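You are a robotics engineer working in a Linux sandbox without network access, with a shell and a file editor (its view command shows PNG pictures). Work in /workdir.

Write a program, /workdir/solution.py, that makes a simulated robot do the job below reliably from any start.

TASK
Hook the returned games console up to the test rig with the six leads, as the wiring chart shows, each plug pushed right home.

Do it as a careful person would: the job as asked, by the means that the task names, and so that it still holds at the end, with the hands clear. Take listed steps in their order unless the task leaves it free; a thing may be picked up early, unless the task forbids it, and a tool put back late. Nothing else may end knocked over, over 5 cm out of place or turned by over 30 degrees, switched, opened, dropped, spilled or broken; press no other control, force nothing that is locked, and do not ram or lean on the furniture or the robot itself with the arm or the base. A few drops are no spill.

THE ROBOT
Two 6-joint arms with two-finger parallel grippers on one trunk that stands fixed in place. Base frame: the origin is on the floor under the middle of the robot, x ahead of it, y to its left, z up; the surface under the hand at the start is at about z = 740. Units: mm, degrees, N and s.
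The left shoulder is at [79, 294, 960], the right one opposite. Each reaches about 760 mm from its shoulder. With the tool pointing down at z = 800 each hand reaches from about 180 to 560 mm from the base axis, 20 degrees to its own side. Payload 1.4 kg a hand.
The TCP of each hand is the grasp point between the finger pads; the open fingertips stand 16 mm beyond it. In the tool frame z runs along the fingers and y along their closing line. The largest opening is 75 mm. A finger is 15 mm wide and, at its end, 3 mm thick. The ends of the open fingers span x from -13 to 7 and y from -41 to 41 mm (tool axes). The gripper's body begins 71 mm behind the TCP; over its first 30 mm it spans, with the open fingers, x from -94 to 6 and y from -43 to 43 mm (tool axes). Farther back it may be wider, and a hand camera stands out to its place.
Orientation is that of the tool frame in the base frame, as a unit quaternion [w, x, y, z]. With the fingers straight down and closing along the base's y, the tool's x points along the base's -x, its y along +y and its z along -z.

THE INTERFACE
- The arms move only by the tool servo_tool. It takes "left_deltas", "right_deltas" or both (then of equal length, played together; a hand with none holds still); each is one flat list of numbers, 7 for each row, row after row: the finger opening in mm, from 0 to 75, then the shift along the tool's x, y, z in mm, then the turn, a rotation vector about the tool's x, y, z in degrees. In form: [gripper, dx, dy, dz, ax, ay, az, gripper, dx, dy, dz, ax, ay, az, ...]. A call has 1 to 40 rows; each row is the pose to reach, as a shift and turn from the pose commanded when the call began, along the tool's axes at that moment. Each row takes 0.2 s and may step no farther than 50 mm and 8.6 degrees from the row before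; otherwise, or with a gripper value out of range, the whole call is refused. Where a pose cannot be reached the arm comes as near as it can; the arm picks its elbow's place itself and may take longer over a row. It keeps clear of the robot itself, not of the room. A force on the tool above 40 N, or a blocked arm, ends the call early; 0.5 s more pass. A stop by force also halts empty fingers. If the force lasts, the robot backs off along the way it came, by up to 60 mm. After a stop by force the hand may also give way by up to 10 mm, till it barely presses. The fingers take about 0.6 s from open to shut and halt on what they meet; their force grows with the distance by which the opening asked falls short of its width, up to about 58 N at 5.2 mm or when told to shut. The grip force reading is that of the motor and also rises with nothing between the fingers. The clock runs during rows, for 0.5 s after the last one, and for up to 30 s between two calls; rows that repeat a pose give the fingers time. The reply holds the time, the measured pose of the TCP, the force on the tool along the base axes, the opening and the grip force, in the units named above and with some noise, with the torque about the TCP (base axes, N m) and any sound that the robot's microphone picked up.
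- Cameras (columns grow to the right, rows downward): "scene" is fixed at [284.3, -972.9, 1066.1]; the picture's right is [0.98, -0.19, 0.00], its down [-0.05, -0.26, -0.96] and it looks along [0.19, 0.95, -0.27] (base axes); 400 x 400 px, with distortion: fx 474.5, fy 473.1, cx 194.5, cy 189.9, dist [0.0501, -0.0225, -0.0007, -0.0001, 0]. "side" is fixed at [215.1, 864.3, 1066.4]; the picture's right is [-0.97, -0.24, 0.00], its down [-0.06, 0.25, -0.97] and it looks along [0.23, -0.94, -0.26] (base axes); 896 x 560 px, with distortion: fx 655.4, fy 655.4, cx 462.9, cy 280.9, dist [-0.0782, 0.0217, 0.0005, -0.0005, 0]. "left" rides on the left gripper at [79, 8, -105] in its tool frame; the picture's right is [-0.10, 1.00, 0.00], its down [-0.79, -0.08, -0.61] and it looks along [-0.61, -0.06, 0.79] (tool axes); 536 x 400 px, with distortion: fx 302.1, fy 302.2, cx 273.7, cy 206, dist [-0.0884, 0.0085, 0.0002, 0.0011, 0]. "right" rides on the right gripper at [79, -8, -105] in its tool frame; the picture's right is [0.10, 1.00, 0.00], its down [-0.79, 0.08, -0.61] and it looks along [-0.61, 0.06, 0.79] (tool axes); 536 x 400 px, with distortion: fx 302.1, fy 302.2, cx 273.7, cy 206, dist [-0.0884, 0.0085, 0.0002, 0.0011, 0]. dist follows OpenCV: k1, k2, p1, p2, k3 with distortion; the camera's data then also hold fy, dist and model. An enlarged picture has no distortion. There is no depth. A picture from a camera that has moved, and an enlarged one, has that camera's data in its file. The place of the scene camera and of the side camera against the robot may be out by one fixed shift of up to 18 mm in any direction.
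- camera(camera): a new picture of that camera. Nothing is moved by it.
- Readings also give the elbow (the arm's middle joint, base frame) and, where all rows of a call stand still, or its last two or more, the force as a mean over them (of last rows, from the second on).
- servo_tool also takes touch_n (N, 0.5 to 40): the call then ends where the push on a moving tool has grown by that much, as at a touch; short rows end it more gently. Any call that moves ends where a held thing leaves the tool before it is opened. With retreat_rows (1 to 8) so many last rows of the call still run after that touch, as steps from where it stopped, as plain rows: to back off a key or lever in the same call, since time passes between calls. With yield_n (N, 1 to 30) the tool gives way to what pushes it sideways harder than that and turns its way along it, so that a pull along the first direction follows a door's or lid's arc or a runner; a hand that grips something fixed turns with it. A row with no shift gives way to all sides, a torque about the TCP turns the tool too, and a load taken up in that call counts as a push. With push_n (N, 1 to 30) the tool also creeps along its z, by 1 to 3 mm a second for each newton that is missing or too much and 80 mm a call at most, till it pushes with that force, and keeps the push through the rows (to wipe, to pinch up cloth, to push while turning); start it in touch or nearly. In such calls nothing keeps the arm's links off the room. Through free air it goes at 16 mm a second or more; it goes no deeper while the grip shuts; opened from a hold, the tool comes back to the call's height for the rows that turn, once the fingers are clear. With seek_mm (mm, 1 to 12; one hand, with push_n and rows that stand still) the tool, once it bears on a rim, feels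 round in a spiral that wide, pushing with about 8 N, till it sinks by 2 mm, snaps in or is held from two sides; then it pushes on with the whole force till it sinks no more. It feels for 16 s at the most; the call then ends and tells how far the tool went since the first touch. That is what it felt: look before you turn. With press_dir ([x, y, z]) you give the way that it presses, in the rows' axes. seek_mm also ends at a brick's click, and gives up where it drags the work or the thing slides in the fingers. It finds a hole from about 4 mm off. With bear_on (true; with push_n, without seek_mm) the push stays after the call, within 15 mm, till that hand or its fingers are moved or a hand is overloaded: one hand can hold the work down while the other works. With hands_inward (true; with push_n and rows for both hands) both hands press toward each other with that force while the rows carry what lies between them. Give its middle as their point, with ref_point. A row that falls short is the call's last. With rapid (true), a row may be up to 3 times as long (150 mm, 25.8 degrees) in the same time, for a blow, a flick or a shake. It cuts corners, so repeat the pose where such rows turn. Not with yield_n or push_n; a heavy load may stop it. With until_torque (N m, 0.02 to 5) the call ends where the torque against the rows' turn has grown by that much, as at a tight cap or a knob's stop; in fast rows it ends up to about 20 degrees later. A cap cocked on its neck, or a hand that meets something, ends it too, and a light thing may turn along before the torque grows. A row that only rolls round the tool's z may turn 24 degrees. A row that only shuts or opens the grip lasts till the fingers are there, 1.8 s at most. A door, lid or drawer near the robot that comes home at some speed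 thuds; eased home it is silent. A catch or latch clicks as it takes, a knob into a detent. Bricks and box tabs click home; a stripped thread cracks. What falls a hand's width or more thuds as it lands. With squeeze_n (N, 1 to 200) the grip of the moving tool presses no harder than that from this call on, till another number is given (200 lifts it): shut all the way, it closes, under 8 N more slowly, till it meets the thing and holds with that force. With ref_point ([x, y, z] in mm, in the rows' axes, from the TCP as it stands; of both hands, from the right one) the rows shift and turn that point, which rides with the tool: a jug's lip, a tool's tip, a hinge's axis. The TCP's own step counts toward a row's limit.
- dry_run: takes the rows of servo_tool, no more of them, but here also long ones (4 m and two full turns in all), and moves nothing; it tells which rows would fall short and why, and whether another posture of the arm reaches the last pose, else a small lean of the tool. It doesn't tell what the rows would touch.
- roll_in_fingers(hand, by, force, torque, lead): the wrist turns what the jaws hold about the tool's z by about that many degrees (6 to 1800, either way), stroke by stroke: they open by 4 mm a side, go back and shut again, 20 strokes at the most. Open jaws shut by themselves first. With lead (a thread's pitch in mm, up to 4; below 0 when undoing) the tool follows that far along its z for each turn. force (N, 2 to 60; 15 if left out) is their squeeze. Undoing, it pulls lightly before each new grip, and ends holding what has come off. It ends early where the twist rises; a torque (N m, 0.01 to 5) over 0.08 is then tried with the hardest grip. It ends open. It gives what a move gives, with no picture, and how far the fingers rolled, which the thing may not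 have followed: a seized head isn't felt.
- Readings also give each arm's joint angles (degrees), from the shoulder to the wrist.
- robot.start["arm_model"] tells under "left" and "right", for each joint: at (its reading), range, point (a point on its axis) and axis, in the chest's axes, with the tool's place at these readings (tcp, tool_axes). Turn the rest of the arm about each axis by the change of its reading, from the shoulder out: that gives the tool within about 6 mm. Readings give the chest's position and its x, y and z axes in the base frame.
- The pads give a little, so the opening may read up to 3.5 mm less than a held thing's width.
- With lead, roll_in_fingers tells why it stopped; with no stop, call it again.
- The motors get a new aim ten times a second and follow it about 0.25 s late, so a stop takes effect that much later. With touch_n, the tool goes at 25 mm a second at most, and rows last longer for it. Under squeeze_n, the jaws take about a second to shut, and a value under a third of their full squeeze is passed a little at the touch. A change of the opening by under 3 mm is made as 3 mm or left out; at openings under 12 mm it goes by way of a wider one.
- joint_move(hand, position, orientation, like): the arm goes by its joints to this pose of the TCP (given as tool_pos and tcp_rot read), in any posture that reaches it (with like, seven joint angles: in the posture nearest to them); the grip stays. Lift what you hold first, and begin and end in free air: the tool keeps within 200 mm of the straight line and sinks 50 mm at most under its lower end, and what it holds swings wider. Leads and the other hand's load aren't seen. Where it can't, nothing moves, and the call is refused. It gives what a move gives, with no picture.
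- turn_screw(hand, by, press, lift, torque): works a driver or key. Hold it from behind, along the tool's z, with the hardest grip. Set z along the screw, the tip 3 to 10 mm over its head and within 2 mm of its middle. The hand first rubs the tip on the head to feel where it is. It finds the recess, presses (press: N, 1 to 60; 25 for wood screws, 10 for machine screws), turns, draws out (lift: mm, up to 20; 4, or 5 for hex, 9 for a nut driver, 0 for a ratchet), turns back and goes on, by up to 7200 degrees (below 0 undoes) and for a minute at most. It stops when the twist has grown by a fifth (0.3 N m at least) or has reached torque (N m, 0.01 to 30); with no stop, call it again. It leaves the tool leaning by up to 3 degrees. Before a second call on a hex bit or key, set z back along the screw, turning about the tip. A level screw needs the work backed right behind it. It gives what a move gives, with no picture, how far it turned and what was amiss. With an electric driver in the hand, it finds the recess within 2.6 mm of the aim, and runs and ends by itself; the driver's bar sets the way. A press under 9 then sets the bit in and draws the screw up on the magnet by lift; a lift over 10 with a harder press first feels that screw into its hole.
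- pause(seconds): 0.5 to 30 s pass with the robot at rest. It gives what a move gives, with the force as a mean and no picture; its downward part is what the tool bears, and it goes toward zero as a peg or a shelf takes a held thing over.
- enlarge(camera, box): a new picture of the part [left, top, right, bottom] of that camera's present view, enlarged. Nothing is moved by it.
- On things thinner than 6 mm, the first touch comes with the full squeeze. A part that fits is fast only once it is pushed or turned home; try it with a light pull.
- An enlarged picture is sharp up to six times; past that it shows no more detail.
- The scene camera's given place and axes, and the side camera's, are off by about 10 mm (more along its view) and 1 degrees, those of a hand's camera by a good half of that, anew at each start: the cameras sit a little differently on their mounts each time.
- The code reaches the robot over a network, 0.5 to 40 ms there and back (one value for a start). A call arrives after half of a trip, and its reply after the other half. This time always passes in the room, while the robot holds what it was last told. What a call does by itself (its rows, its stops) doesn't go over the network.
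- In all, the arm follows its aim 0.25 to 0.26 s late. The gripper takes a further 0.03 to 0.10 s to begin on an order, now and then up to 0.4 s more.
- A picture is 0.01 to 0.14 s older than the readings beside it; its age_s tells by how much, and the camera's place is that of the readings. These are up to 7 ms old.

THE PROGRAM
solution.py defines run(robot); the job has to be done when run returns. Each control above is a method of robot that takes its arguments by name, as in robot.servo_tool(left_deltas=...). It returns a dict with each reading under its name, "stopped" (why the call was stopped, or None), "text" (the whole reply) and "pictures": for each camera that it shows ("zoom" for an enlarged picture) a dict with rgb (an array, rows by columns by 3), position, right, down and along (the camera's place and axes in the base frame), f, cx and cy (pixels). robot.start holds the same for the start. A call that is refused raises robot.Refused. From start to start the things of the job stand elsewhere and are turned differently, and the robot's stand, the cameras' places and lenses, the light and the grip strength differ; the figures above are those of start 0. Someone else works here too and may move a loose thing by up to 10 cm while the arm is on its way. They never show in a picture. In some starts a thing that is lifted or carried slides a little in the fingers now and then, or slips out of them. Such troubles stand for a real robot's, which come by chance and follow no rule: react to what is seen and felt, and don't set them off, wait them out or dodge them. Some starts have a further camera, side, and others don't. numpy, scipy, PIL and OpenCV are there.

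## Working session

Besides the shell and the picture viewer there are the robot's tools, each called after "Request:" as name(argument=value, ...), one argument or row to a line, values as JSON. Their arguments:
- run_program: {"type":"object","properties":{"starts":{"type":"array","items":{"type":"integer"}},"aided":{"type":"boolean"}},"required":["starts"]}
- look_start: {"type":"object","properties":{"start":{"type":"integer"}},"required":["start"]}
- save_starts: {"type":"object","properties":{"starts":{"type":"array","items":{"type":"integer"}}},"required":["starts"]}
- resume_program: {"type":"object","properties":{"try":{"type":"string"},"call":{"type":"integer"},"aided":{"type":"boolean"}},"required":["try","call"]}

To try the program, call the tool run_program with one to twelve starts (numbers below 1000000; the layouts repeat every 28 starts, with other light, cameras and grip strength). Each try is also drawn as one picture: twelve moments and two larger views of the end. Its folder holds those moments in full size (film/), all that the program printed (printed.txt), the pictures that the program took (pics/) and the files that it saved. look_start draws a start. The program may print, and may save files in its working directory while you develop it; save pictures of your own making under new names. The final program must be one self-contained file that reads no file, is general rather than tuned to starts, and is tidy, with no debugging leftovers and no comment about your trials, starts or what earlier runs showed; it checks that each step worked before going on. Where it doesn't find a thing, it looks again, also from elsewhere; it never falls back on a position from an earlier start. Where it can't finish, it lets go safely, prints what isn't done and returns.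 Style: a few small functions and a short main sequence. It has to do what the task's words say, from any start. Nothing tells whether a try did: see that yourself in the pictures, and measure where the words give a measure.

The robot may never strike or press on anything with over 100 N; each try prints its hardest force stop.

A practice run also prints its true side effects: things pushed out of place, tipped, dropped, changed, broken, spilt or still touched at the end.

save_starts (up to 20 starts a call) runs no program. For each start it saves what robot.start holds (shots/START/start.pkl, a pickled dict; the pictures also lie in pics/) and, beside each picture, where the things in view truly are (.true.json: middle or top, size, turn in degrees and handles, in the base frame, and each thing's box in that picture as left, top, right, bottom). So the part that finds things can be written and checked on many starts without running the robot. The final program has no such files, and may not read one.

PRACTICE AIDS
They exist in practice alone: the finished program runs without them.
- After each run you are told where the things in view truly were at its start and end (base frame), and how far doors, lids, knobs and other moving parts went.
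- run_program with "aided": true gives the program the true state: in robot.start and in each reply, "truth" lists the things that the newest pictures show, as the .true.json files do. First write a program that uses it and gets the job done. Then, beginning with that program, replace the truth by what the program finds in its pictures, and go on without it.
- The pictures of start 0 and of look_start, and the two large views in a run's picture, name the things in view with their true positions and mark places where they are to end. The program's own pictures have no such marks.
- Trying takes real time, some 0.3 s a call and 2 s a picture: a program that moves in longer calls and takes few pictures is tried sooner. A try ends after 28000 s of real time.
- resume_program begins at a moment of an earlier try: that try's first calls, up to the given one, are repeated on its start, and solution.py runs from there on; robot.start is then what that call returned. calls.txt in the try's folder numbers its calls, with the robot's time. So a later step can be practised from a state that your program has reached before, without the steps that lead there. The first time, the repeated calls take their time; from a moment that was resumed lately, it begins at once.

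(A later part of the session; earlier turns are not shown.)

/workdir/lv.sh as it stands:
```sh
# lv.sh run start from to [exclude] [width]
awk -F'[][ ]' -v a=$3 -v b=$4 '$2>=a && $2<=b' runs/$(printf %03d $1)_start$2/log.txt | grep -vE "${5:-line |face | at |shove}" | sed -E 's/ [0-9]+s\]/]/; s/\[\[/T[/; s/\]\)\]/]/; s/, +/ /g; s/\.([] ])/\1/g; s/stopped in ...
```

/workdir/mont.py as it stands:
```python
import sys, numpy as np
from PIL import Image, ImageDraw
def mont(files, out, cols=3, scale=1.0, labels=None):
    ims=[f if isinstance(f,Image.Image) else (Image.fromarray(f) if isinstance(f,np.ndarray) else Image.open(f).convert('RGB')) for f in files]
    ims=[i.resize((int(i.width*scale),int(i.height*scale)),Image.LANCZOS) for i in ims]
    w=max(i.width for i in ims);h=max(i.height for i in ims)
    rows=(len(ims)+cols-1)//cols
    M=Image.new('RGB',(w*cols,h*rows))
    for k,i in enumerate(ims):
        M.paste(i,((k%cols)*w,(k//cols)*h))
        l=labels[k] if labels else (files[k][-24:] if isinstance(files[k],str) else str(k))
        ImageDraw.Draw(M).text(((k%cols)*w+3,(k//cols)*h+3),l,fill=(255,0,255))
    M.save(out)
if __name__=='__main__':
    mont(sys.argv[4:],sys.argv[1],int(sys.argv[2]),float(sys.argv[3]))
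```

```bash
cd /workdir && sh lv.sh 34 69 820 1100 'line|shove|face ' | cut -c1-220 | head -150
```

```text
[822] INSPECT USB 1 False empty 0.97
[825] INSPECT DRIVE True [-3.5 -0.1 0.1 -0.9 0.7 -0.3] 0.84 hole None
[837] white [(0.8 449 -67 175) (0.38 508 -81 40) (0.32 509 -361 180) (0.31 512 -157 -165)]
[837] try white [449.4 -67.7] 175.0
[837] hold 12 (0 180 25) 20.93
[840] rolled 0.42 [-1 -0.1 -0.7 -54.8 -3.3 -2.3] 0.41
[840] plug [462.8 -74.7 747.4] 173.96 1 [-14 5.8 2.4 1.5 1.3 -1.1] 0.42
[840] FAILED find_plug no plug is seen there
[840] try white [508.8 -81.7] 40.0
[840] hold -4 (0 0 25) 14.81
[843] rolled 0.24 [8 -0.1 -7.1 -36 0.7 -6.9] 0.45
[843] plug [528.1 -76 745.3] 34.41 -1 [12.1 -3.6 0.3 -1 1.2 -10.6] 0.24
[843] FAILED find_plug no plug is seen there
[843] try white [509 -361.4] 180.0
[843] hold 12 (0 180 35) -34.38
[846] rolled 0.56 [0.9 1 4.2 54.1 -2 2.7] 0.39
[846] plug [523.6 -351.1 744.4] -179.29 0 [-16.9 -15.5 -0.6 0.2 1 -4.3] 0.56
[846] tail 0.15 1
[846] FAILED find_plug what lies there isn't the plug
[846] try white [512.1 -157.9] -165.0
[846] hold 12 (18 180 35) -33.14
[849] rolled 0.46 [-9.1 -2.5 -5.7 -22.7 -1.8 2.6] 0.48
[849] plug [523 -136.5 747.8] -155.26 0 [-16.1 -17.9 2.8 -0.6 0.8 9.7] 0.46
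[849] tail -0.02 0
[849] FAILED find_plug what lies there isn't the plug
[849] FAILED connect no loose plug is to be seen
[852] INSPECT USB 1 False empty 0.97
[855] INSPECT DRIVE True [-4.2 -0.1 0.5 -1.1 0.2 0.1] 0.85 hole None
[867] white [(0.71 513 -89 -14) (0.67 450 -63 160) (0.66 419 -208 -165) (0.35 514 -365 180)]
[867] try white [513.7 -89.7] -15.0
[867] hold -4 (0 0 25) 21.85
[870] rolled 0.4 [-3.5 -2.7 1.7 69.1 -0 3.3] 0.5
[870] plug [497.8 -94 746 ] 157.44 1 [-14.4 9.1 1 1.6 1.9 2.4] 0.4
[870] FAILED find_plug no plug is seen there
[870] try white [450.4 -63.5] 160.0
[870] hold -4 (0 -22 25) 13.96
[873] rolled 0.42 [8.6 -1.5 -9.7 6.1 0.4 2.4] 0.47
[873] plug [437.1 -68.8 748.3] 164.3 -1 [-15.1 -1.9 3.3 -0.9 3.8 -5.7] 0.42
[873] FAILED find_plug no plug is seen there
[873] try white [420 -208.3] -165.0
[873] hold 12 (0 180 25) 44.13
[876] rolled 0.37 [4.2 2.7 1.1 76.9 -1.8 1.2] 0.48
[876] plug [432.6 -204.1 746.4] -171.8 -1 [-13.3 -0.8 1.4 -1 0.8 -6.8] 0.37
[876] FAILED find_plug no plug is seen there
[876] try white [514 -365.2] 180.0
[876] hold 12 (0 180 35) -39.23
[879] rolled 0.61 [-0.6 0.6 2.9 45.7 -1.9 2.2] 0.44
[879] plug [524.5 -349.9 743.7] -179.47 1 [-17.3 -15.4 -1.3 1 -0.7 -4.5] 0.61
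[879] tail 0.21 1
[879] FAILED find_plug what lies there isn't the plug
[879] FAILED connect no loose plug is to be seen
[882] INSPECT USB 1 False empty 0.97
[885] INSPECT DRIVE True [-4.6 0 0.7 -0.2 0.6 0.2] 0.8 hole None
[897] white [(1.04 452 -69 175) (0.58 507 -86 -14) (0.42 408 -214 -160) (0.26 496 -270 150)]
[897] try white [452.9 -69.8] 175.0
[897] hold 12 (0 180 25) 16.88
[900] rolled 0.43 [-0.2 -1 -10 -5.9 -3 -2.4] 0.39
[900] plug [467.2 -77.3 747.6] 173.8 0 [-14.9 6.2 2.6 -0.5 1.3 -1.2] 0.43
[900] FAILED find_plug no plug is seen there
[900] try white [507.7 -86.2] -15.0
[900] hold -4 (0 0 25) 27.93
[903] rolled 0.42 [0 -0.4 7.3 -48.3 -2 -0.9] 0.4
[903] plug [526.4 -104.6 746.2] -22.4 4 [2.3 -13.1 1.2 4.3 0.9 -7.4] 0.42
[903] FAILED find_plug no plug is seen there
[903] try white [408.3 -214.7] -160.0
[903] hold 12 (0 180 25) 55.73
[906] rolled 0.38 [-6.4 3.7 3.2 85.9 -1.6 3.5] 0.38
[906] plug [420.4 -202.3 749.2] -175.67 0 [-15.6 -7.5 4.2 -0.5 0.9 -15.7] 0.38
[906] FAILED find_plug no plug is seen there
[906] try white [496.4 -270.2] 150.0
[906] hold 12 (-9 180 35) -19.55
[909] rolled 0.35 [-4.4 3.6 2.3 28.8 1.5 -3.7] 0.44
[909] plug [522.1 -272 742.6] 153.34 1 [-23.1 -11.3 -2.4 1.7 -4 3.4] 0.35
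[909] FAILED find_plug no plug is seen there
[909] FAILED connect no loose plug is to be seen
[912] INSPECT USB 1 False empty 0.97
[915] INSPECT DRIVE True [-5.1 -0.1 1 -0.9 0 -0 ] 0.85 hole None
[927] white [(0.94 449 -68 175) (0.43 511 -81 40) (0.33 508 -160 -165) (0.32 496 -272 150)]
[927] try white [449.4 -69 ] 175.0
[927] hold 12 (0 180 25) 21.26
[930] rolled 0.45 [-8.1 0.2 -7.7 -6.5 -3.7 1.4] 0.43
[930] plug [457.2 -72.2 746.7] 171.42 0 [-8 2.5 1.7 0 1.3 -3.6] 0.45
[930] FAILED find_plug no plug is seen there
[930] try white [511.9 -81.8] 40.0
[930] hold -4 (0 0 25) 12.11
[933] rolled 0.35 [1.6 -0.7 -1.4 2.5 0.3 -1 ] 0.37
[933] plug [529.9 -80.3 747 ] 45.17 0 [10.9 -7 2 -0.7 0.1 0.2] 0.35
[933] FAILED find_plug no plug is seen there
[933] try white [508.2 -160.8] -165.0
[933] hold 12 (18 180 25) -33.53
[936] rolled 0.4 [-6.1 1.5 1.2 -0.6 -1.4 0.7] 0.32
[936] plug [521.6 -174.4 746.4] -175.7 0 [-9.4 16.6 1.4 0.7 1.6 -10.7] 0.4
[936] FAILED find_plug no plug is seen there
[936] try white [496.4 -272.3] 150.0
[936] hold 12 (-9 180 35) -19.54
[939] rolled 0.35 [-4.3 5.4 1.6 19.4 -3 1.6] 0.35
[939] plug [522.2 -267.4 745.3] 154.08 0 [-19.9 -17.1 0.3 1 -1.3 4.1] 0.35
[939] FAILED find_plug no plug is seen there
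[939] FAILED connect no loose plug is to be seen
[942] INSPECT USB 1 False empty 0.97
[945] INSPECT DRIVE True [-2.3 0.5 0.1 -0.5 0.7 -0.1] 0.83 hole None
[957] white [(1.02 512 -88 -14) (0.55 445 -65 170) (0.51 426 -205 -165) (0.34 515 -363 180)]
[957] try white [512.2 -88.5] -15.0
[957] hold -4 (0 0 25) 23.72
[960] rolled 0.43 [0.2 1.7 4 -59.6 -1.1 1.3] 0.43
[960] plug [527.4 -107.7 747.4] -23.3 3 [2 -13.5 2.4 3.1 0 -8.3] 0.43
[960] FAILED find_plug no plug is seen there
[960] try white [445.4 -65.5] 170.0
[960] hold 12 (0 180 25) 23.51
[963] rolled 0.59 [-1.1 2.1 -1.4 -87.1 2.7 -1.3] 0.73
[963] plug [449.6 -71.8 745.4] 164.87 0 [-5.2 5.4 0.4 0.6 2.4 -5.1] 0.59
[963] tail 1.0 0
[963] hold 12 (0 180 25) 18.7
[965] rolled 0.54 [1.3 2.3 1.2 77.1 0.2 0.6] 0.8
[965] plug [447 -73.8 745.7] 164.65 77 [1.9 2.6 0.3 76.6 -2.3 1.6] 0.8
[965] == white USB 1 [447 -73.8] 164.65
[965] plan USB 1 25 0
[965] CROWDED there is no room for the fingers
[966] hold 12 (0 180 25) 21.23
[969] rolled 0.77 [3.8 0.4 6.2 -86.8 4 0.7] 0.72
[969] plug [446.7 -72.3 745.6] 166.46 75 [0.7 -0.4 1.3 -1.7 1.3 2.2] 0.77
[969] tail 0.86 0
[969] hold 12 (17 180 25) 16.08
[971] rolled 0.62 [2 -0.1 4.4 -75.5 0.2 -5.4] 0.71
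[971] plug [451.3 -78.1 741.2] 162.33 78 [-6 -2.9 -5.4 3.1 -3.5 -3.3] 0.62
[971] hold 12 (17 180 25) 10.0
[971] PULL white [476.1 -86 ] [411.1 -48.5] 5.07 33.16 99 17.8
[975] rolled 0.54 [1 -0.9 0.8 83.9 1.8 -4.1] 0.74
[975] plug [444.9 -74.8 742.6] 160.67 79 [7.1 1.2 1.5 1.3 -1.3 -2.1] 0.54
[976] down -7 -4.98 6.54 room 10.0
[977] down 5 -6.44 11.74 room 10.0
[978] width -15.5
[978] flat 78 0.8 45.71
[982] seated 11
[985] INSPECT AUDIO True [-6.2 1.3 0.6 0.5 -0.4 1.8] 1.0 hole None
[988] INSPECT AUDIO IN True [-3.4 0.3 0.3 3.5 0.3 0.1] 0.74 hole None
[992] INSPECT VIDEO True [-3.9 0.4 1.4 -0.3 -0.7 -1.1] 1.0 hole None
[995] INSPECT VIDEO IN True [-1.6 0.2 0.8 -0 0.2 0 ] 0.95 hole None
[999] INSPECT DC IN True [-1.8 1.1 -0.4 3.6 0.5 -2.7] 0.76 hole None
[1002] INSPECT DC OUT True [-0.5 -0 -0.1 4.5 0.7 0.9] 0.83 hole None
[1006] INSPECT USB 2 True [-1.3 -0.3 0.8 -1.5 0.8 -3.5] 0.97 hole None
[1009] INSPECT STICK True [-1.4 0 0.7 -1.3 0.3 -1.8] 0.97 hole None
[1013] INSPECT NET True [-3.2 -0.6 1.4 -1.7 -0.4 1.6] 0.96 hole None
[1016] INSPECT NET IN True [-1.6 0.2 0.7 -1.3 0.2 -2.4] 0.95 hole None
[1020] INSPECT USB 1 False empty 0.97
[1023] INSPECT DRIVE True [-3.7 -0.2 0.3 -1.2 0.8 0.1] 0.79 hole None
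[1035] white [(1.1 406 -57 180) (0.53 407 -212 -165) (0.39 475 -86 55) (0.38 462 -201 180)]
[1035] try white [406.5 -57.2] 180.0
[1035] hold 12 (0 180 25) 65.46
[1038] rolled 0.55 [6.9 3.4 1.9 89 -0.1 -0.6] 0.89
```

View /workdir/runs/034_start69/film.png

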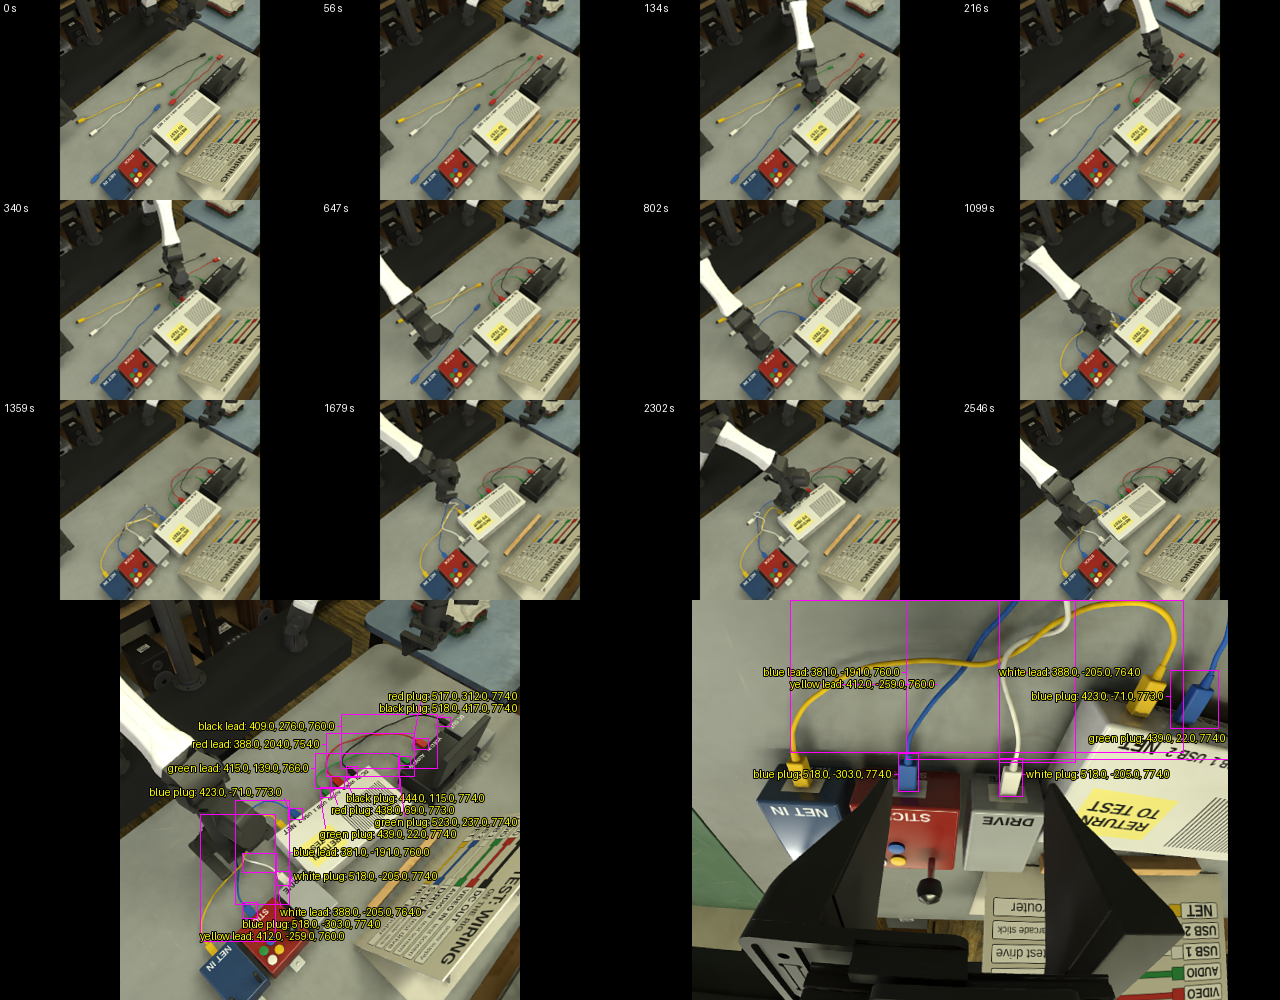

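```bash
cd /workdir && sh lv.sh 34 69 740 826 'line|shove|face ' | cut -c1-220 | head -60; cat pv.py; python3 pv.py 3 1 34.69:751,753,761,763,765,767,829,839,840
```

```text
[740] INSPECT NET True [-1.2 -0.1 1.1 -1.2 -0.1 1 ] 0.96 hole None
[743] INSPECT NET IN True [-1.9 0.1 0.9 -1.3 0.1 -2.3] 0.95 hole None
[747] INSPECT USB 1 False empty 0.97
[750] INSPECT DRIVE False empty 0.98
[762] white [(2.43 323 -321 -114) (1.27 445 -71 180) (0.53 511 -83 -10) (0.46 390 -188 65)]
[762] ends [(339.8834712248395) (214.71675270052995)] 18.04 8.72
[762] try white [323.7 -321.8] -115.0
[762] hold -4 (0 12 25) 153.63
[765] plug [332.1 -319.4 747.4] -116.12 0 [-6.8 -2.1 2.4 0.6 0.5 -1.1] 0.94
[765] tail 0.94 1
[765] hold -4 (0 12 25) 144.43
[767] plug [331.3 -319.1 747.4] -115.98 0 [0.1 -0.8 0 -0.1 0.3 0.1] 0.94
[767] == white DRIVE [331.3 -319.1] -115.98
[767] plan DRIVE 25 0
[767] hold -4 (0 12 25) 145.25
[769] plug [330.6 -316.3 746.8] -115.8 0 [-2.2 -1.9 -0.6 0.3 -0.6 0.2] 0.97
[770] down -7 -1.32 0.66 room 145.25
[771] down 5 -2.14 -0.74 room 145.25
[772] width -0.7
[773] flat 0 1.0 0.42
[776] held [-0.3 0 -0.4 -0.1 -0.1 -0 ] 0.94 w -0.9
[782] at [-9.6 -1.2 5 ] T[501 -206 779 0 91]
[785] at [-7.7 -0 6.4] T[503 -205 780 0 91]
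[787] TOUCH white [-0.9 -0.2 4.6] T[510 -205 779 0 90]
[788] held [-0.1 0.1 -0.4 -0 -0.3 -0 ] 0.89 w -0.9
[793] at [-5.4 -1.2 0.3] T[505 -206 774 0 91]
[798] at [-3.1 -1.1 1 ] T[506 -206 775 0 91]
[800] at [-5.7 0.7 -0.1] T[504 -204 774 1 90]
[805] at [-4.9 -0.4 0.5] T[505 -205 775 0 90]
[808] held [-0 0 -0.1 0.2 0.1 -0 ] 0.97 w -0.9
[808] PECK (0 0) [3.5 -0.3 -0.8] T[512 -205 774 1 90]
[812] PUSH 15 [5.3 -0.1 -0.6] False T[514 -205 774 1 89]
[813] held [0 0.1 -0.1 -0.2 -0.2 -0 ] 0.87 w -0.9
[815] HEARD servo_tool snap
[816] PUSH 21 [9.6 -0.1 -0.8] True T[518 -205 774 0 90]
[817] DONE True [7.8 2.4 -1.2]
[822] INSPECT USB 1 False empty 0.97
[825] INSPECT DRIVE True [-3.5 -0.1 0.1 -0.9 0.7 -0.3] 0.84 hole None
"""pv.py cols scale run.start:calls : raw pictures from the record"""
import numpy as np, cv2
exec(open('harness.py').read().split('class EndOfRecord')[0])
import sys
from mont import mont
ims=[];lab=[]
for a in sys.argv[3:]:
    run,calls=a.split(':'); r,s=run.split('.'); rec=load_rec(f'runs/{int(r):03d}_start{s}')
    for n in eval(calls+','):
        while not (isinstance(rec[n][3],dict) and rec[n][1] in('camera','enlarge')): n-=1
        p=list(_unpack(rec[n][3])['pictures'].values())[0]; im=(255*(p['rgb']/255)**.8).astype(np.uint8)
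        ims.append(cv2.resize(im,(536,400),interpolation=cv2.INTER_AREA)[::-1,::-1].copy()); lab.append(f'{run}:{n}')
mont(ims,'tmp/a.png',int(sys.argv[1]),float(sys.argv[2]),lab)
```

View /workdir/tmp/a.png

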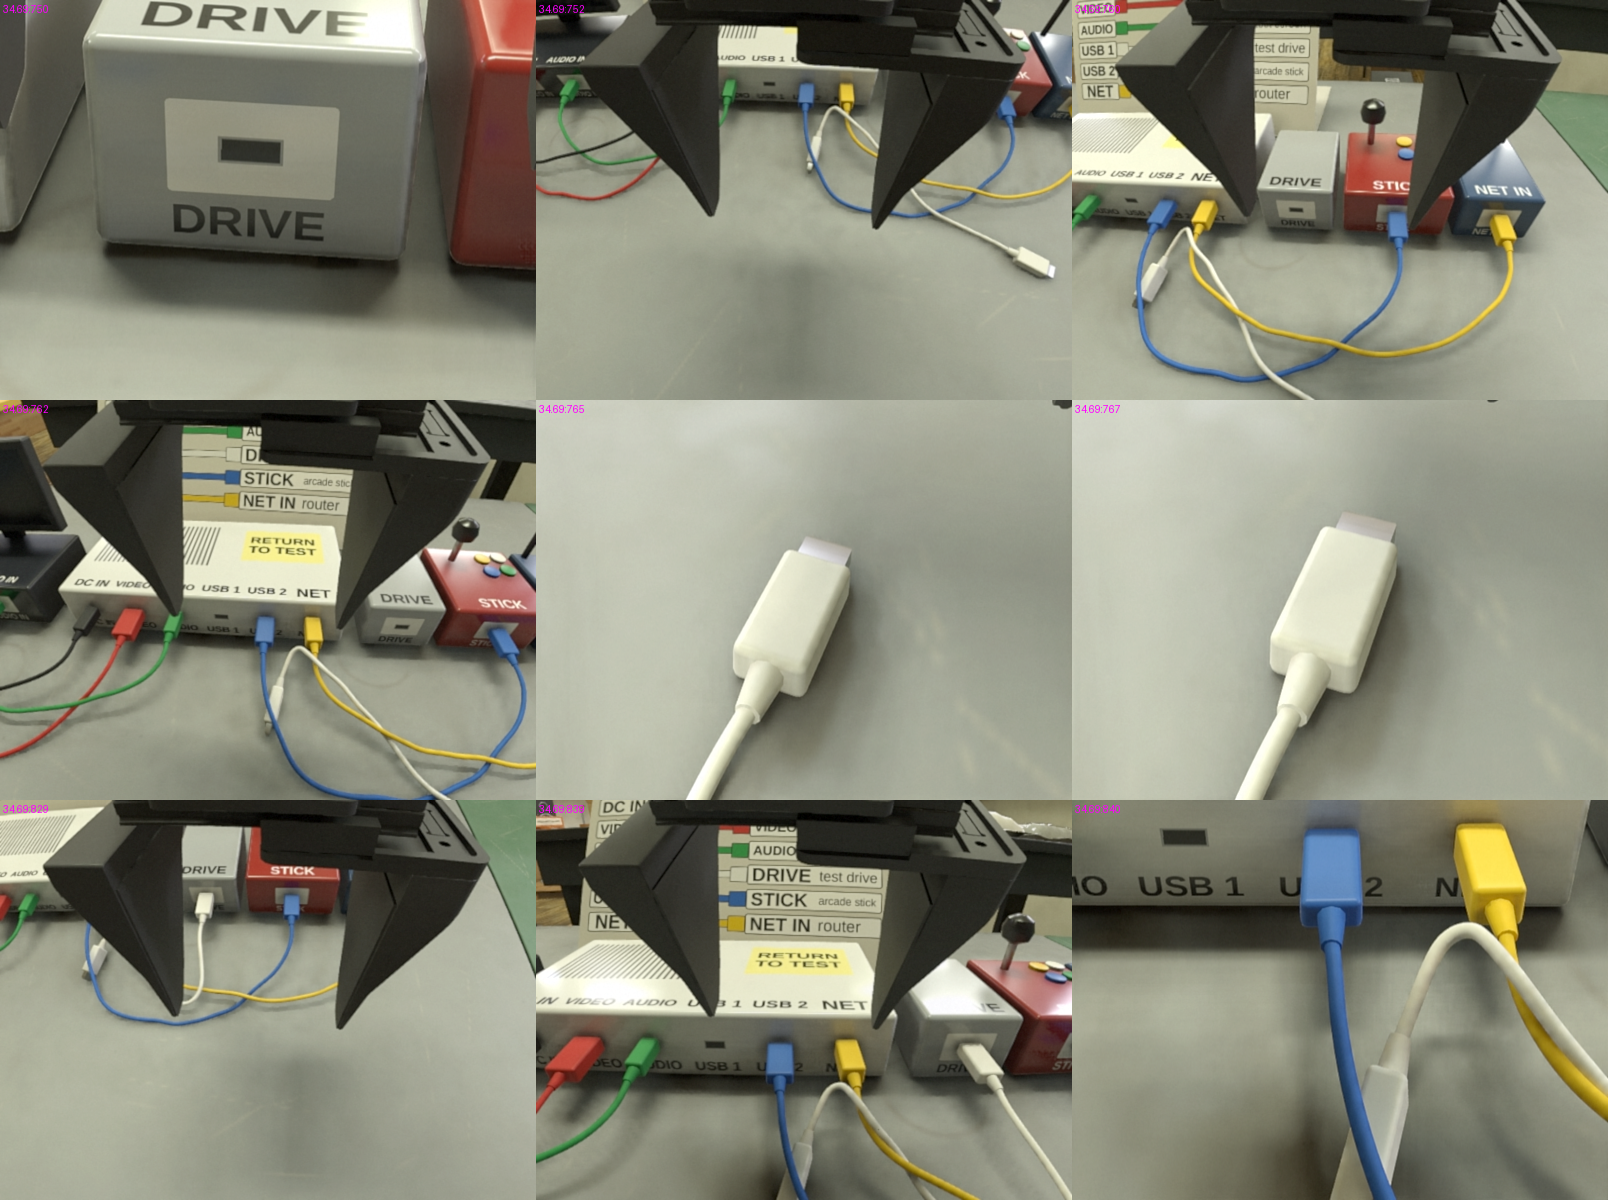

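```bash
cd /workdir && sh lv.sh 34 93 45 260 'shove|face ' | cut -c1-200 | head -130; python3 pv.py 3 1 34.93:71,73,76,83,85,89,113,115,119
```

```text
[49] white [(1.8 351 -43 89) (1.77 346 -408 -90) (0.42 509 -216 -170) (0.3 426 -96 80)]
[49] blue [(4.69 458 -79 70) (2.73 350 -496 -105) (0.63 395 -243 -109) (0.46 410 -307 -80)]
[49] yellow [(3.4 394 -510 -90) (3.35 404 -60 80)]
[50] order ['red' 'green' 'black' 'blue' 'white' 'yellow'] []
[53] INSPECT VIDEO False empty 0.96
[56] INSPECT VIDEO IN False empty 0.98
[68] red [(2.44 509 415 89) (1.3 512 -37 -90) (0.7 489 96 -100) (0.69 504 183 89)]
[68] ends [(413.93999682489283) (300.2248842017903)] -25.95 -32.65
[68] try red [512 -37.3] -90.0
[68] hold -4 (12 0 25) -5.07
[71] rolled 0.77 [-0.2 -0.1 0.1 5.7 2.5 0 ] 0.79
[71] plug [526 -83.6 744.3] -87.36 4 [20 0.9 -1.7 5 2.2 -2.5] 0.77
[71] tail 0.99 4
[71] hold -4 (12 0 25) -16.67
[72] line [-2.2 0.3 -3.8] [-0.2 0 -0.9 0.8 -0.3 -0.1]
[73] rolled 0.74 [-20.4 -9.5 18.8 4.3 -3.4 1.7] 0.96
[73] plug [508.8 -52 763.5] -88.57 4 [-33.2 -14.1 19.2 -0.7 -5.9 -0.7] 0.96
[73] == red VIDEO [508.8 -52 ] -88.57
[73] plan VIDEO 25 0
[73] hold -4 (12 0 25) -0.6
[74] line [-0 -0.4 1.4] [-0.2 -0 -0.3 -0 -0.3 -0.1]
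[75] plug [510.2 -48.3 764.1] -88.74 4 [-3.6 1.5 0.7 -0 0 -0.2] 0.96
[76] down -7 1.17 0.77 room -0.6
[77] down 5 -2.12 4.67 room -0.6
[78] width -21.0
[78] CROWDED the plug isn't squarely between the fingers
[80] hold -4 (12 0 25) -0.6
[83] rolled 0.83 [-0.2 -0 0.1 4.8 0.8 0.1] 0.82
[83] plug [541.4 -83.2 743.2] -83.62 4 [19.4 7.4 -2.8 4.2 0.9 6.3] 0.83
[83] tail 0.96 2
[83] hold -4 (12 0 25) -28.65
[84] line [-0.5 0.3 -1.3] [-0.1 0 -0.6 0.5 -0.2 -0 ]
[85] rolled 0.77 [4.3 2.5 -3.5 4.4 -2 1.3] 0.77
[85] plug [542.7 -78 739.8] -85.05 4 [-5 1.6 -3.6 0.4 -1.6 -1.3] 0.77
[85] hold 12 (18 0 25) -18.64
[85] PULL red [540.3 -50.1] [485.3 -50.1] 87.18 40.13 3.5 -28.09
[86] line [-4.8 -0.8 11.6] [-0.4 1.3 0.1 -1.5 -0 -0.3]
[87] line [-4.2 1.4 10.2] [-0.5 2.5 0.6 -3.5 -0.1 -0.7]
[88] line [-3.6 1.3 8.8] [-0.6 2.5 1.2 -5.5 -0.5 -1 ]
[89] rolled 0.57 [-32.2 -8.9 17 5.7 4.2 0.6] 0.67
[89] plug [538.8 -81.8 740.5] -84.95 5 [3.5 -4.2 1.1 0.4 1 0 ] 0.57
[90] down -7 -0.77 17.44 room -18.64
[91] down 5 -3.38 23.14 room -18.64
[91] FAILED connect something is in the fingers' way
[95] INSPECT VIDEO False empty 0.98
[98] INSPECT VIDEO IN False empty 0.98
[110] red [(2.87 511 419 85) (0.61 536 -58 -80) (0.39 505 245 -80)]
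[110] ends [(418.84111092309223) (325.34992033704424)] -31.51 -38.86
[110] try red [536.2 -58.3] -80.0
[110] hold -4 (12 0 25) -18.96
[113] rolled 0.54 [-8 -5.8 2.2 -77 0.3 -4.5] 0.67
[113] plug [546.6 -88.6 742 ] -84.81 3 [22.4 5.1 -4 4 -0.6 5.2] 0.54
[113] tail 0.97 4
[113] hold -4 (12 0 35) -34.0
[114] line [-0.9 1.4 -2.6] [-0.1 -0.1 -0.4 -0 -0.2 0.1]
[115] rolled 0.5 [-5 -1.7 3.3 6.2 -3.8 -1.1] 0.53
[115] plug [544.3 -86.7 742.1] -83.18 5 [-2 -2.1 0.4 1.9 -0.2 1.6] 0.5
[115] == red VIDEO [544.3 -86.7] -83.18
[115] plan VIDEO 25 0
[115] hold -4 (12 0 25) -28.99
[115] CROWDED there is no room for the fingers
[116] hold -4 (12 0 25) -28.99
[119] rolled 0.61 [-22.4 -9.6 21.3 4.5 -0.1 -0.2] 0.81
[119] plug [528 -55.3 766.8] -85.9 4 [-27.2 -16.2 20.8 4.5 -0.3 -5.9] 0.81
[119] tail 0.41 4
[119] FAILED connect what lies there isn't the plug
[122] INSPECT VIDEO False empty 0.98
[125] INSPECT VIDEO IN False empty 0.98
[137] red [(2.06 507 406 85) (0.87 527 -52 -85) (0.33 505 123 -100) (0.31 513 237 -80)]
[137] ends [(402.4818504184174) (317.72935158091246)] -31.89 -37.03
[137] try red [527.4 -52.7] -85.0
[137] hold -4 (12 0 25) -12.47
[140] rolled 0.7 [-9.6 -5.5 8.3 -0.4 0.5 1.2] 0.47
[140] plug [542.3 -77 748.5] -96.41 -1 [13 2.3 2.5 -1.8 4 -1.3] 0.7
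[140] tail 0.67 4
[140] hold -4 (12 12 25) -33.29
[141] line [0.5 0.1 0.3] [-0.1 -0 -0.1 -0.1 -0.3 -0.1]
[142] rolled 0.66 [-16.4 -8.1 14.9 4.8 -3.3 6.1] 0.98
[142] plug [528.5 -51.5 765.2] -87.54 4 [-24.9 -17.1 14.4 6.5 -7.3 9.1] 0.98
[142] == red VIDEO [528.5 -51.5] -87.54
[142] plan VIDEO 25 0
[142] hold -4 (12 0 25) -15.92
[142] CROWDED there is no room for the fingers
[143] hold -4 (12 0 25) -15.92
[146] rolled 0.56 [2.6 1 -2.1 5.4 -2.6 0.6] 0.57
[146] plug [544.8 -84 740.5] -86.4 3 [21.9 2.8 -5.5 4 -0.8 3.6] 0.56
[146] tail 0.97 4
[146] hold -4 (12 0 25) -31.2
[147] line [-1.9 1.7 -4.1] [-0.1 -0.1 -0.8 0.3 -0.2 -0 ]
[148] rolled 0.52 [-6.4 -2.4 5.1 6.1 -0.8 -0.1] 0.57
[148] plug [540.8 -79.4 741 ] -84.84 5 [-4.9 -3.6 0.8 1.3 -0.6 1.6] 0.52
[148] hold 32 (18 0 25) -11.4
[148] PULL red [538.3 -51.5] [490.7 -79 ] 84.84 32.34 -7.44 -9.37
[149] line [1.2 -3.3 10.8] [-0.2 0.9 -0.2 -0.7 -0.2 -0.3]
[150] line [-0.5 -4 9.5] [-0.4 1.8 0.2 -1.6 0.2 -0.3]
[151] line [-4.3 2 6.4] [-0.5 2.5 0.7 -3.6 -0.1 -0.6]
[152] rolled 0.39 [0 -4.9 3.8 -63.1 2.9 3.9] 0.59
[152] plug [536.6 -78.1 740.6] -84.74 5 [-1.7 -4.1 0 0.3 -0.2 0.1] 0.39
[152] FAILED connect no plug is seen there
[156] INSPECT VIDEO False empty 0.98
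[159] INSPECT VIDEO IN False empty 0.98
[171] red [(2.44 509 414 89) (0.56 531 -37 -85) (0.33 508 322 85) (0.32 510 271 -80)]
[171] ends [(413.81344866069736) (304.3326725432191)] -25.9 -32.58
[171] try red [531.9 -37.7] -85.0
[171] hold -4 (12 0 25) -18.27
[174] rolled 0.71 [4.1 2.7 -3 -1.6 3 2.1] 0.6
[174] plug [543.4 -79.6 749.6] -97.97 -1 [12.8 0.3 3.6 -1.7 4.9 -2.9] 0.71
[174] tail 0.4 4
[174] FAILED find_plug what lies there isn't the plug
[174] try red [509.5 414.7] 90.0
[174] hold -4 (-12 0 25) 2.04
[177] plug [514.7 424.6 757.9] 91.55 -4 [-3.7 4.3 11.9 -4.6 -0.9 -3.5] 0.93
[177] tail 0.99 4
[177] hold -4 (-12 0 25) -4.49
[178] line [-0.9 0.5 -1.8] [-0 -0.4 -0 -0.4 -0.1 -0.2]
[179] plug [513.8 423 757.1] 91.13 -5 [-1.6 0.9 -0.6 -0.5 -0.4 -0.5] 0.93
[179] == red VIDEO IN [513.8 423 ] 91.13
[179] plan VIDEO IN 25 0
[179] hold -4 (-12 0 25) -3.28
[179] CROWDED there is no room for the fingers
[179] hold -4 (-12 0 25) -3.28
[183] plug [516.2 422.9 758.1] 91.1 -3 [-2.5 2.2 12.1 -3.7 -1.2 -3.9] 0.94
[183] tail 0.99 4
[183] hold -4 (-12 0 25) -5.59
[184] line [-2.5 0.9 -2.9] [0.2 -0.1 -0.4 0 0.1 -0 ]
[185] plug [514 422.9 757.1] 91.14 -4 [0 2.2 -0.9 -1 -0.5 0 ] 0.93
[185] hold 12 (-9 0 25) 1.56
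[185] PULL red [514.6 394.9] [492.9 407.4] 99.0 92.59 -32.03 -34.54
[186] line [3.2 0 1.9] [0.1 -0.1 -0.3 0.5 0.1 -0 ]
[187] line [-0.4 -1 -0.2] [0 -0.4 0.3 -0.4 -0 -0.3]
```

View /workdir/tmp/a.png

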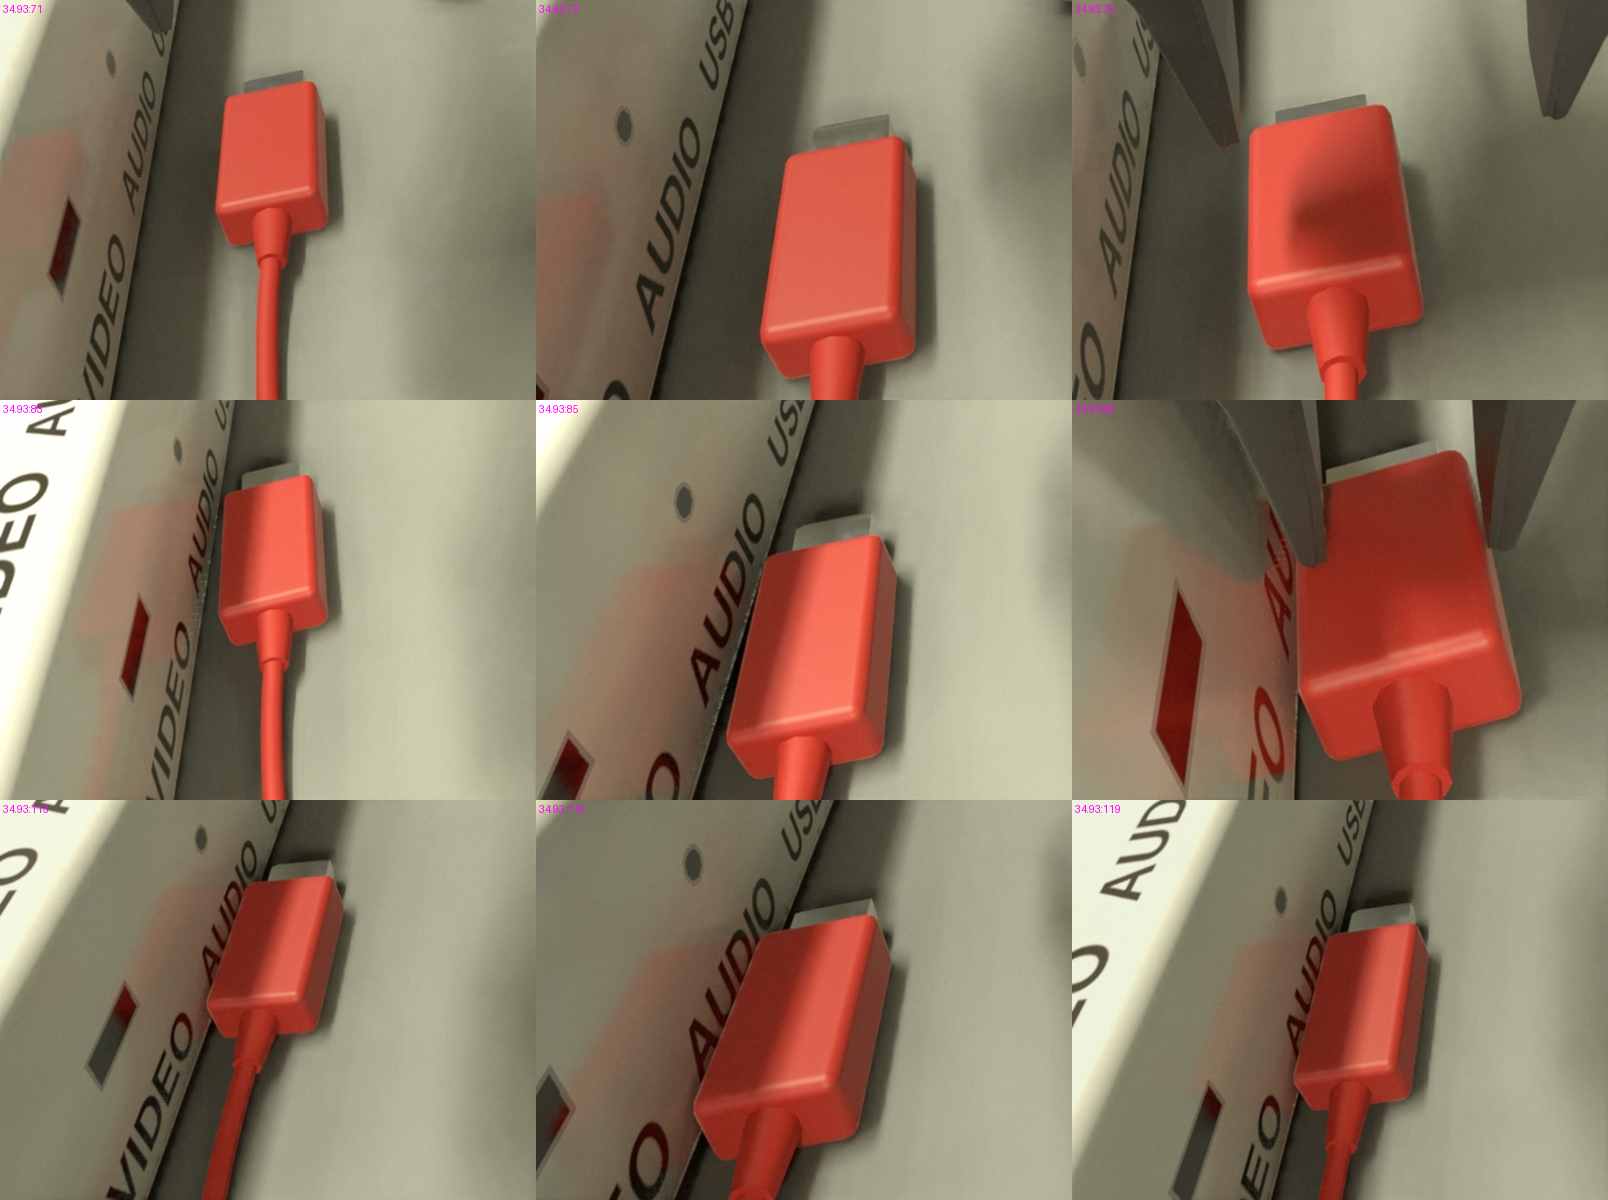

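```bash
cd /workdir && sh lv.sh 34 93 0 50 'shove' | cut -c1-200 | head -30; grep -E ' plug \[| down |width|== ' runs/034_start93/log.txt | awk -F'[][ ]' '$2>250 && $2<1040' | cut -c1-160 | head -90; grep -h 'camera roll' runs/034_start*/log.txt
```

```text
[10] camera roll 0.18 [5.8 -1.2 -3 ]
[12] rig face [542.1 254.2 792.3 -1.1 -5.7 1.2] 31
[14] console face [535 1.2 791.3 -4.2 -3.3 1 ] 23
[26] black [(3.27 401 418 70) (2.53 292 -12 -100) (0.59 544 124 -80) (0.51 337 195 -85)]
[26] red [(2.17 513 418 85) (1.83 509 -43 -90) (0.68 495 121 -105) (0.54 490 206 89)]
[26] green [(2.33 327 340 109) (2.09 365 -13 -85) (1.48 357 171 -90) (1.46 342 266 89)]
[33] camera roll -0.48 [8.8 -0.2 -8.4]
[35] rig face [530.7 -354.9 765.5 -0.6 2.4 0.5] 25
[37] console face [533.8 -120.5 767.4 -1.9 3.1 -0 ] 28
[49] white [(1.8 351 -43 89) (1.77 346 -408 -90) (0.42 509 -216 -170) (0.3 426 -96 80)]
[49] blue [(4.69 458 -79 70) (2.73 350 -496 -105) (0.63 395 -243 -109) (0.46 410 -307 -80)]
[49] yellow [(3.4 394 -510 -90) (3.35 404 -60 80)]
[50] order ['red' 'green' 'black' 'blue' 'white' 'yellow'] []
[251 305s] plug [545. -69.9 744.5] -85.09 4 [18.4 6. -1.5 4.4 1. 9.9] 0.54
[253 310s] plug [540.9 -67.3 741.3] -85.38 5 [-2.9 -4.1 -2.9 1.5 -1.5 -0.1] 0.53
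[253 310s] == red VIDEO [540.9 -67.3] -85.38
[257 314s] plug [542. -64.5 744.2] -85.41 4 [-3.5 -7.3 -1.8 5. -0.3 -5.4] 0.53
[259 319s] plug [538.6 -63.1 745.4] -85.15 5 [-1.7 -3.2 1.5 0.6 0.1 0.3] 0.56
[263 330s] plug [533.5 -64.4 743.7] -88.17 5 [0.9 -5.3 -1.2 -0.5 -0.1 -3. ] 0.59
[264 332s] down -7 -1.96 13.36 room -10.91
[265 333s] down 5 -4.09 18.66 room -10.91
[266 335s] width -21.0
[291 362s] plug [339.8 354.1 746.9] 108.55 -2 [-3.7 1.1 0.9 -2.3 2.1 3.6] 0.91
[293 366s] plug [338.1 349.2 746.4] 108.25 -3 [-4.1 3.2 -0.6 -1.1 2. -0.2] 0.96
[293 366s] == green AUDIO IN [338.1 349.2] 108.25
[296 372s] plug [335.6 347.3 745.4] 108.28 -3 [-0.9 3. -0.9 -0.3 0.2 0. ] 0.98
[297 373s] down -7 0.86 0.07 room 147.49
[298 374s] down 5 0.99 0.87 room 147.49
[299 375s] width -0.8
[352 439s] plug [380.5 -75.3 759.6] -68.95 3 [-20.2 0.6 13.6 3.6 1.2 1. ] 0.92
[354 443s] plug [378.7 -68.4 759.6] -69.27 2 [-7.1 0.7 -0.2 -1.6 -1.4 -0.2] 0.98
[354 443s] == green AUDIO [378.7 -68.4] -69.27
[356 446s] plug [375.6 -63.4 761.4] -69.84 1 [-5.8 -1. 1.8 -0.2 -0.9 -0.5] 0.95
[357 447s] down -7 -0.12 0.15 room 129.64
[358 448s] down 5 0.56 -2.55 room 129.64
[359 449s] down 9 0.66 -3.05 room 129.64
[360 450s] width -1.0
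[431 552s] plug [303.8 -36.3 760. ] -102.22 5 [-21.1 -1.9 13.5 5.9 -2.6 -2.1] 1.0
[433 557s] plug [302.5 -36.1 755.6] -102.9 2 [-0.1 -1.7 -4.2 -3. -1.2 -0.6] 0.93
[433 557s] == black DC IN [302.5 -36.1] -102.9
[435 560s] plug [297.1 -35.4 754.8] -103.48 1 [0.4 -5.4 -0.6 -1.2 -1. -0.5] 0.7
[436 562s] down -7 0.52 0.72 room 184.18
[437 563s] down 5 0.06 2.02 room 184.18
[438 565s] width -0.8
[494 644s] plug [409.2 425. 752.5] 76.65 -3 [0.3 1.1 6. -3.5 -2.6 1.6] 0.98
[496 648s] plug [407.2 423.8 750.9] 76.09 -4 [-1.7 1.7 -1.4 -1. 0.4 -0.5] 1.0
[496 648s] == black DC OUT [407.2 423.8] 76.09
[498 651s] plug [402.9 424. 751.3] 76.39 -4 [-0.8 4.3 0.7 -0. -0. 0.3] 0.98
[499 653s] down -7 -0.84 -1.09 room 101.97
[500 654s] down 5 -0.14 -0.19 room 101.97
[501 655s] width -0.6
[560 724s] plug [457.2 -76.7 740.3] 69.38 0 [2.6 0.2 -4.7 -0.1 2.4 -0.6] 0.95
[562 728s] plug [458.1 -77.1 740.6] 69.44 0 [-0.1 -0.9 0.3 0.8 0.3 0.1] 0.95
[562 728s] == blue USB 2 [458.1 -77.1] 69.44
[564 731s] plug [459.2 -75.2 739.1] 69.75 1 [2.2 -0.4 -1.3 0.5 -0.2 0.3] 1.0
[565 732s] down -7 -1.55 -0.25 room 54.41
[566 733s] down 5 -1.16 2.85 room 54.41
[567 735s] width -1.0
[642 839s] plug [355.9 -468.1 744.2] -92.66 -2 [3.7 1.5 -0.8 -2.4 1.4 2.4] 0.95
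[644 842s] plug [358.1 -466.2 743. ] -92.19 -3 [-2. 2.2 -1.1 -1. -0.5 0.4] 0.9
[644 842s] == blue STICK [358.1 -466.2] -92.19
[646 845s] plug [359.9 -467.2 742.4] -92.46 -3 [1. 1.9 -0.5 0. -0.5 -0.3] 0.95
[647 847s] down -7 -2.08 -1.91 room 135.83
[648 848s] down 5 -1.08 1.39 room 135.83
[649 849s] width -0.8
[702 911s] plug [352.4 -50.7 739.7] 89.41 1 [-0.8 2.3 -5.3 1.8 1.2 4.4] 0.85
[704 915s] plug [354.7 -51.9 739.9] 89.05 1 [-1.2 -2.3 0.3 0.1 0.1 -0.4] 0.85
[704 915s] == white USB 1 [354.7 -51.9] 89.05
[707 920s] plug [356.3 -45.3 736.9] 88.36 3 [6.7 -1.5 -2.8 1. -2. -0.6] 0.87
[708 922s] down -7 3.25 -1.38 room 146.1
[709 923s] down 5 3.25 5.32 room 146.1
[710 924s] width -0.6
[771 1009s] plug [310.2 -307.6 747.3] -107.35 -2 [-3.7 -1.3 2.3 -2.3 -0.7 -2.4] 0.98
[773 1013s] plug [310.7 -305.3 749.2] -107.38 -2 [-2.3 -0.3 2. -0.1 0.1 -0. ] 1.0
[773 1013s] == white DRIVE [310.7 -305.3] -107.38
[775 1016s] plug [313.2 -305. 744.8] -107.0 -2 [-1.1 2.4 -4.3 0. -0.7 0.3] 0.97
[776 1018s] down -7 -0.11 -0.5 room 173.18
[777 1019s] down 5 0.29 0.4 room 173.18
[778 1020s] width -0.8
[834 1090s] plug [408.2 -61.5 741.9] 77.3 3 [3.5 -0.3 -5.1 3.2 1.8 -2.7] 0.94
[836 1094s] plug [410.2 -63.2 742.3] 76.8 2 [-1.2 -2.3 0.4 -1.1 0.7 -0.5] 0.98
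[836 1094s] == yellow NET [410.2 -63.2] 76.8
[838 1097s] plug [411.5 -61.9 741.9] 76.91 1 [1.6 -0.9 -0.3 -0.6 -0.3 0.1] 1.0
[839 1098s] down -7 0.11 0.53 room 100.41
[840 1099s] down 5 0.17 2.33 room 100.41
[841 1100s] width -1.0
[889 1159s] plug [392.5 -508.8 744. ] -81.94 -4 [1.8 -0.2 -3. -4.1 2.1 -1.9] 0.94
[891 1163s] plug [394.9 -506.5 743.7] -81.51 -4 [-1.9 2.7 -0.2 -0.4 -0.4 0.4] 0.98
[891 1163s] == yellow NET IN [394.9 -506.5] -81.51
[893 1166s] plug [396.7 -507. 743.3] -81.83 -3 [0.7 1.8 -0.2 0.6 -0.4 -0.4] 0.97
[894 1167s] down -7 -4.32 -1.98 room 111.11
[895 1168s] down 5 -2.96 1.92 room 111.11
[896 1169s] width -0.8
[981 1294s] plug [526.9 -49. 750.3] 124.05 -2 [13. -7.9 4.3 -2.2 -1.4 -1. ] 0.46
[984 1303s] plug [494.3 422.8 749.5] 96.75 -3 [-7.5 3.2 3.5 -3. -1.1 6.7] 0.88
[986 1307s] plug [494.3 421.6 750.9] 96.58 -3 [-1.2 0. 1.4 -0.7 0.1 -0.2] 0.86
[986 1307s] == red VIDEO IN [494.3 421.6] 96.58
[989 1312s] plug [490.8 420. 751. ] 96.33 -4 [-1.1 3.6 0.4 -0.9 -0.6 -0.3] 0.88
[990 1314s] down -7 -0.37 0.65 room 4.35
[991 1315s] down 5 -1.39 -1.15 room 4.35
[992 1316s] width -0.8
[10 10s] camera roll 0.46 [1.1 10.4 -5.8]
[33 37s] camera roll -0.18 [6.5 1.7 -3.5]
[10 8s] camera roll -0.41 [-3.8 5.4 7.7]
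[33 33s] camera roll -0.33 [-4.5 8.6 8.1]
[10 10s] camera roll -0.28 [4.3 6.1 -7.2]
[33 35s] camera roll -0.0 [2.7 6.6 -1. ]
[10 9s] camera roll 0.41 [-4.5 4.3 6.2]
[35 54s] camera roll -0.0 [3.1 0.6 1.9]
[10 9s] camera roll -0.0 [3.4 -0.4 -3.9]
[33 42s] camera roll -0.79 [2.4 2.7 2.8]
[10 9s] camera roll 0.34 [-1.3 8.7 4.3]
[33 36s] camera roll 0.36 [1.4 -1.9 -0.9]
[10 9s] camera roll -0.17 [4.2 3.7 4.3]
[33 34s] camera roll 0.17 [2.2 0.8 6.9]
[10 10s] camera roll 0.18 [-0.9 6.6 -3.1]
[33 35s] camera roll 0.37 [4.9 3.7 -5.6]
[10 9s] camera roll -0.52 [3.4 3.8 3.9]
[33 36s] camera roll 0.36 [7.1 -4.7 -0. ]
[10 10s] camera roll 0.18 [5.8 -1.2 -3. ]
[33 33s] camera roll -0.48 [8.8 -0.2 -8.4]
[10 10s] camera roll 0.09 [5.6 3. -2.6]
[33 37s] camera roll -0.33 [2.7 2.3 10.6]
[10 9s] camera roll 0.09 [4.8 0.2 2.7]
[33 33s] camera roll 0.09 [4.5 -2.6 1.8]
```

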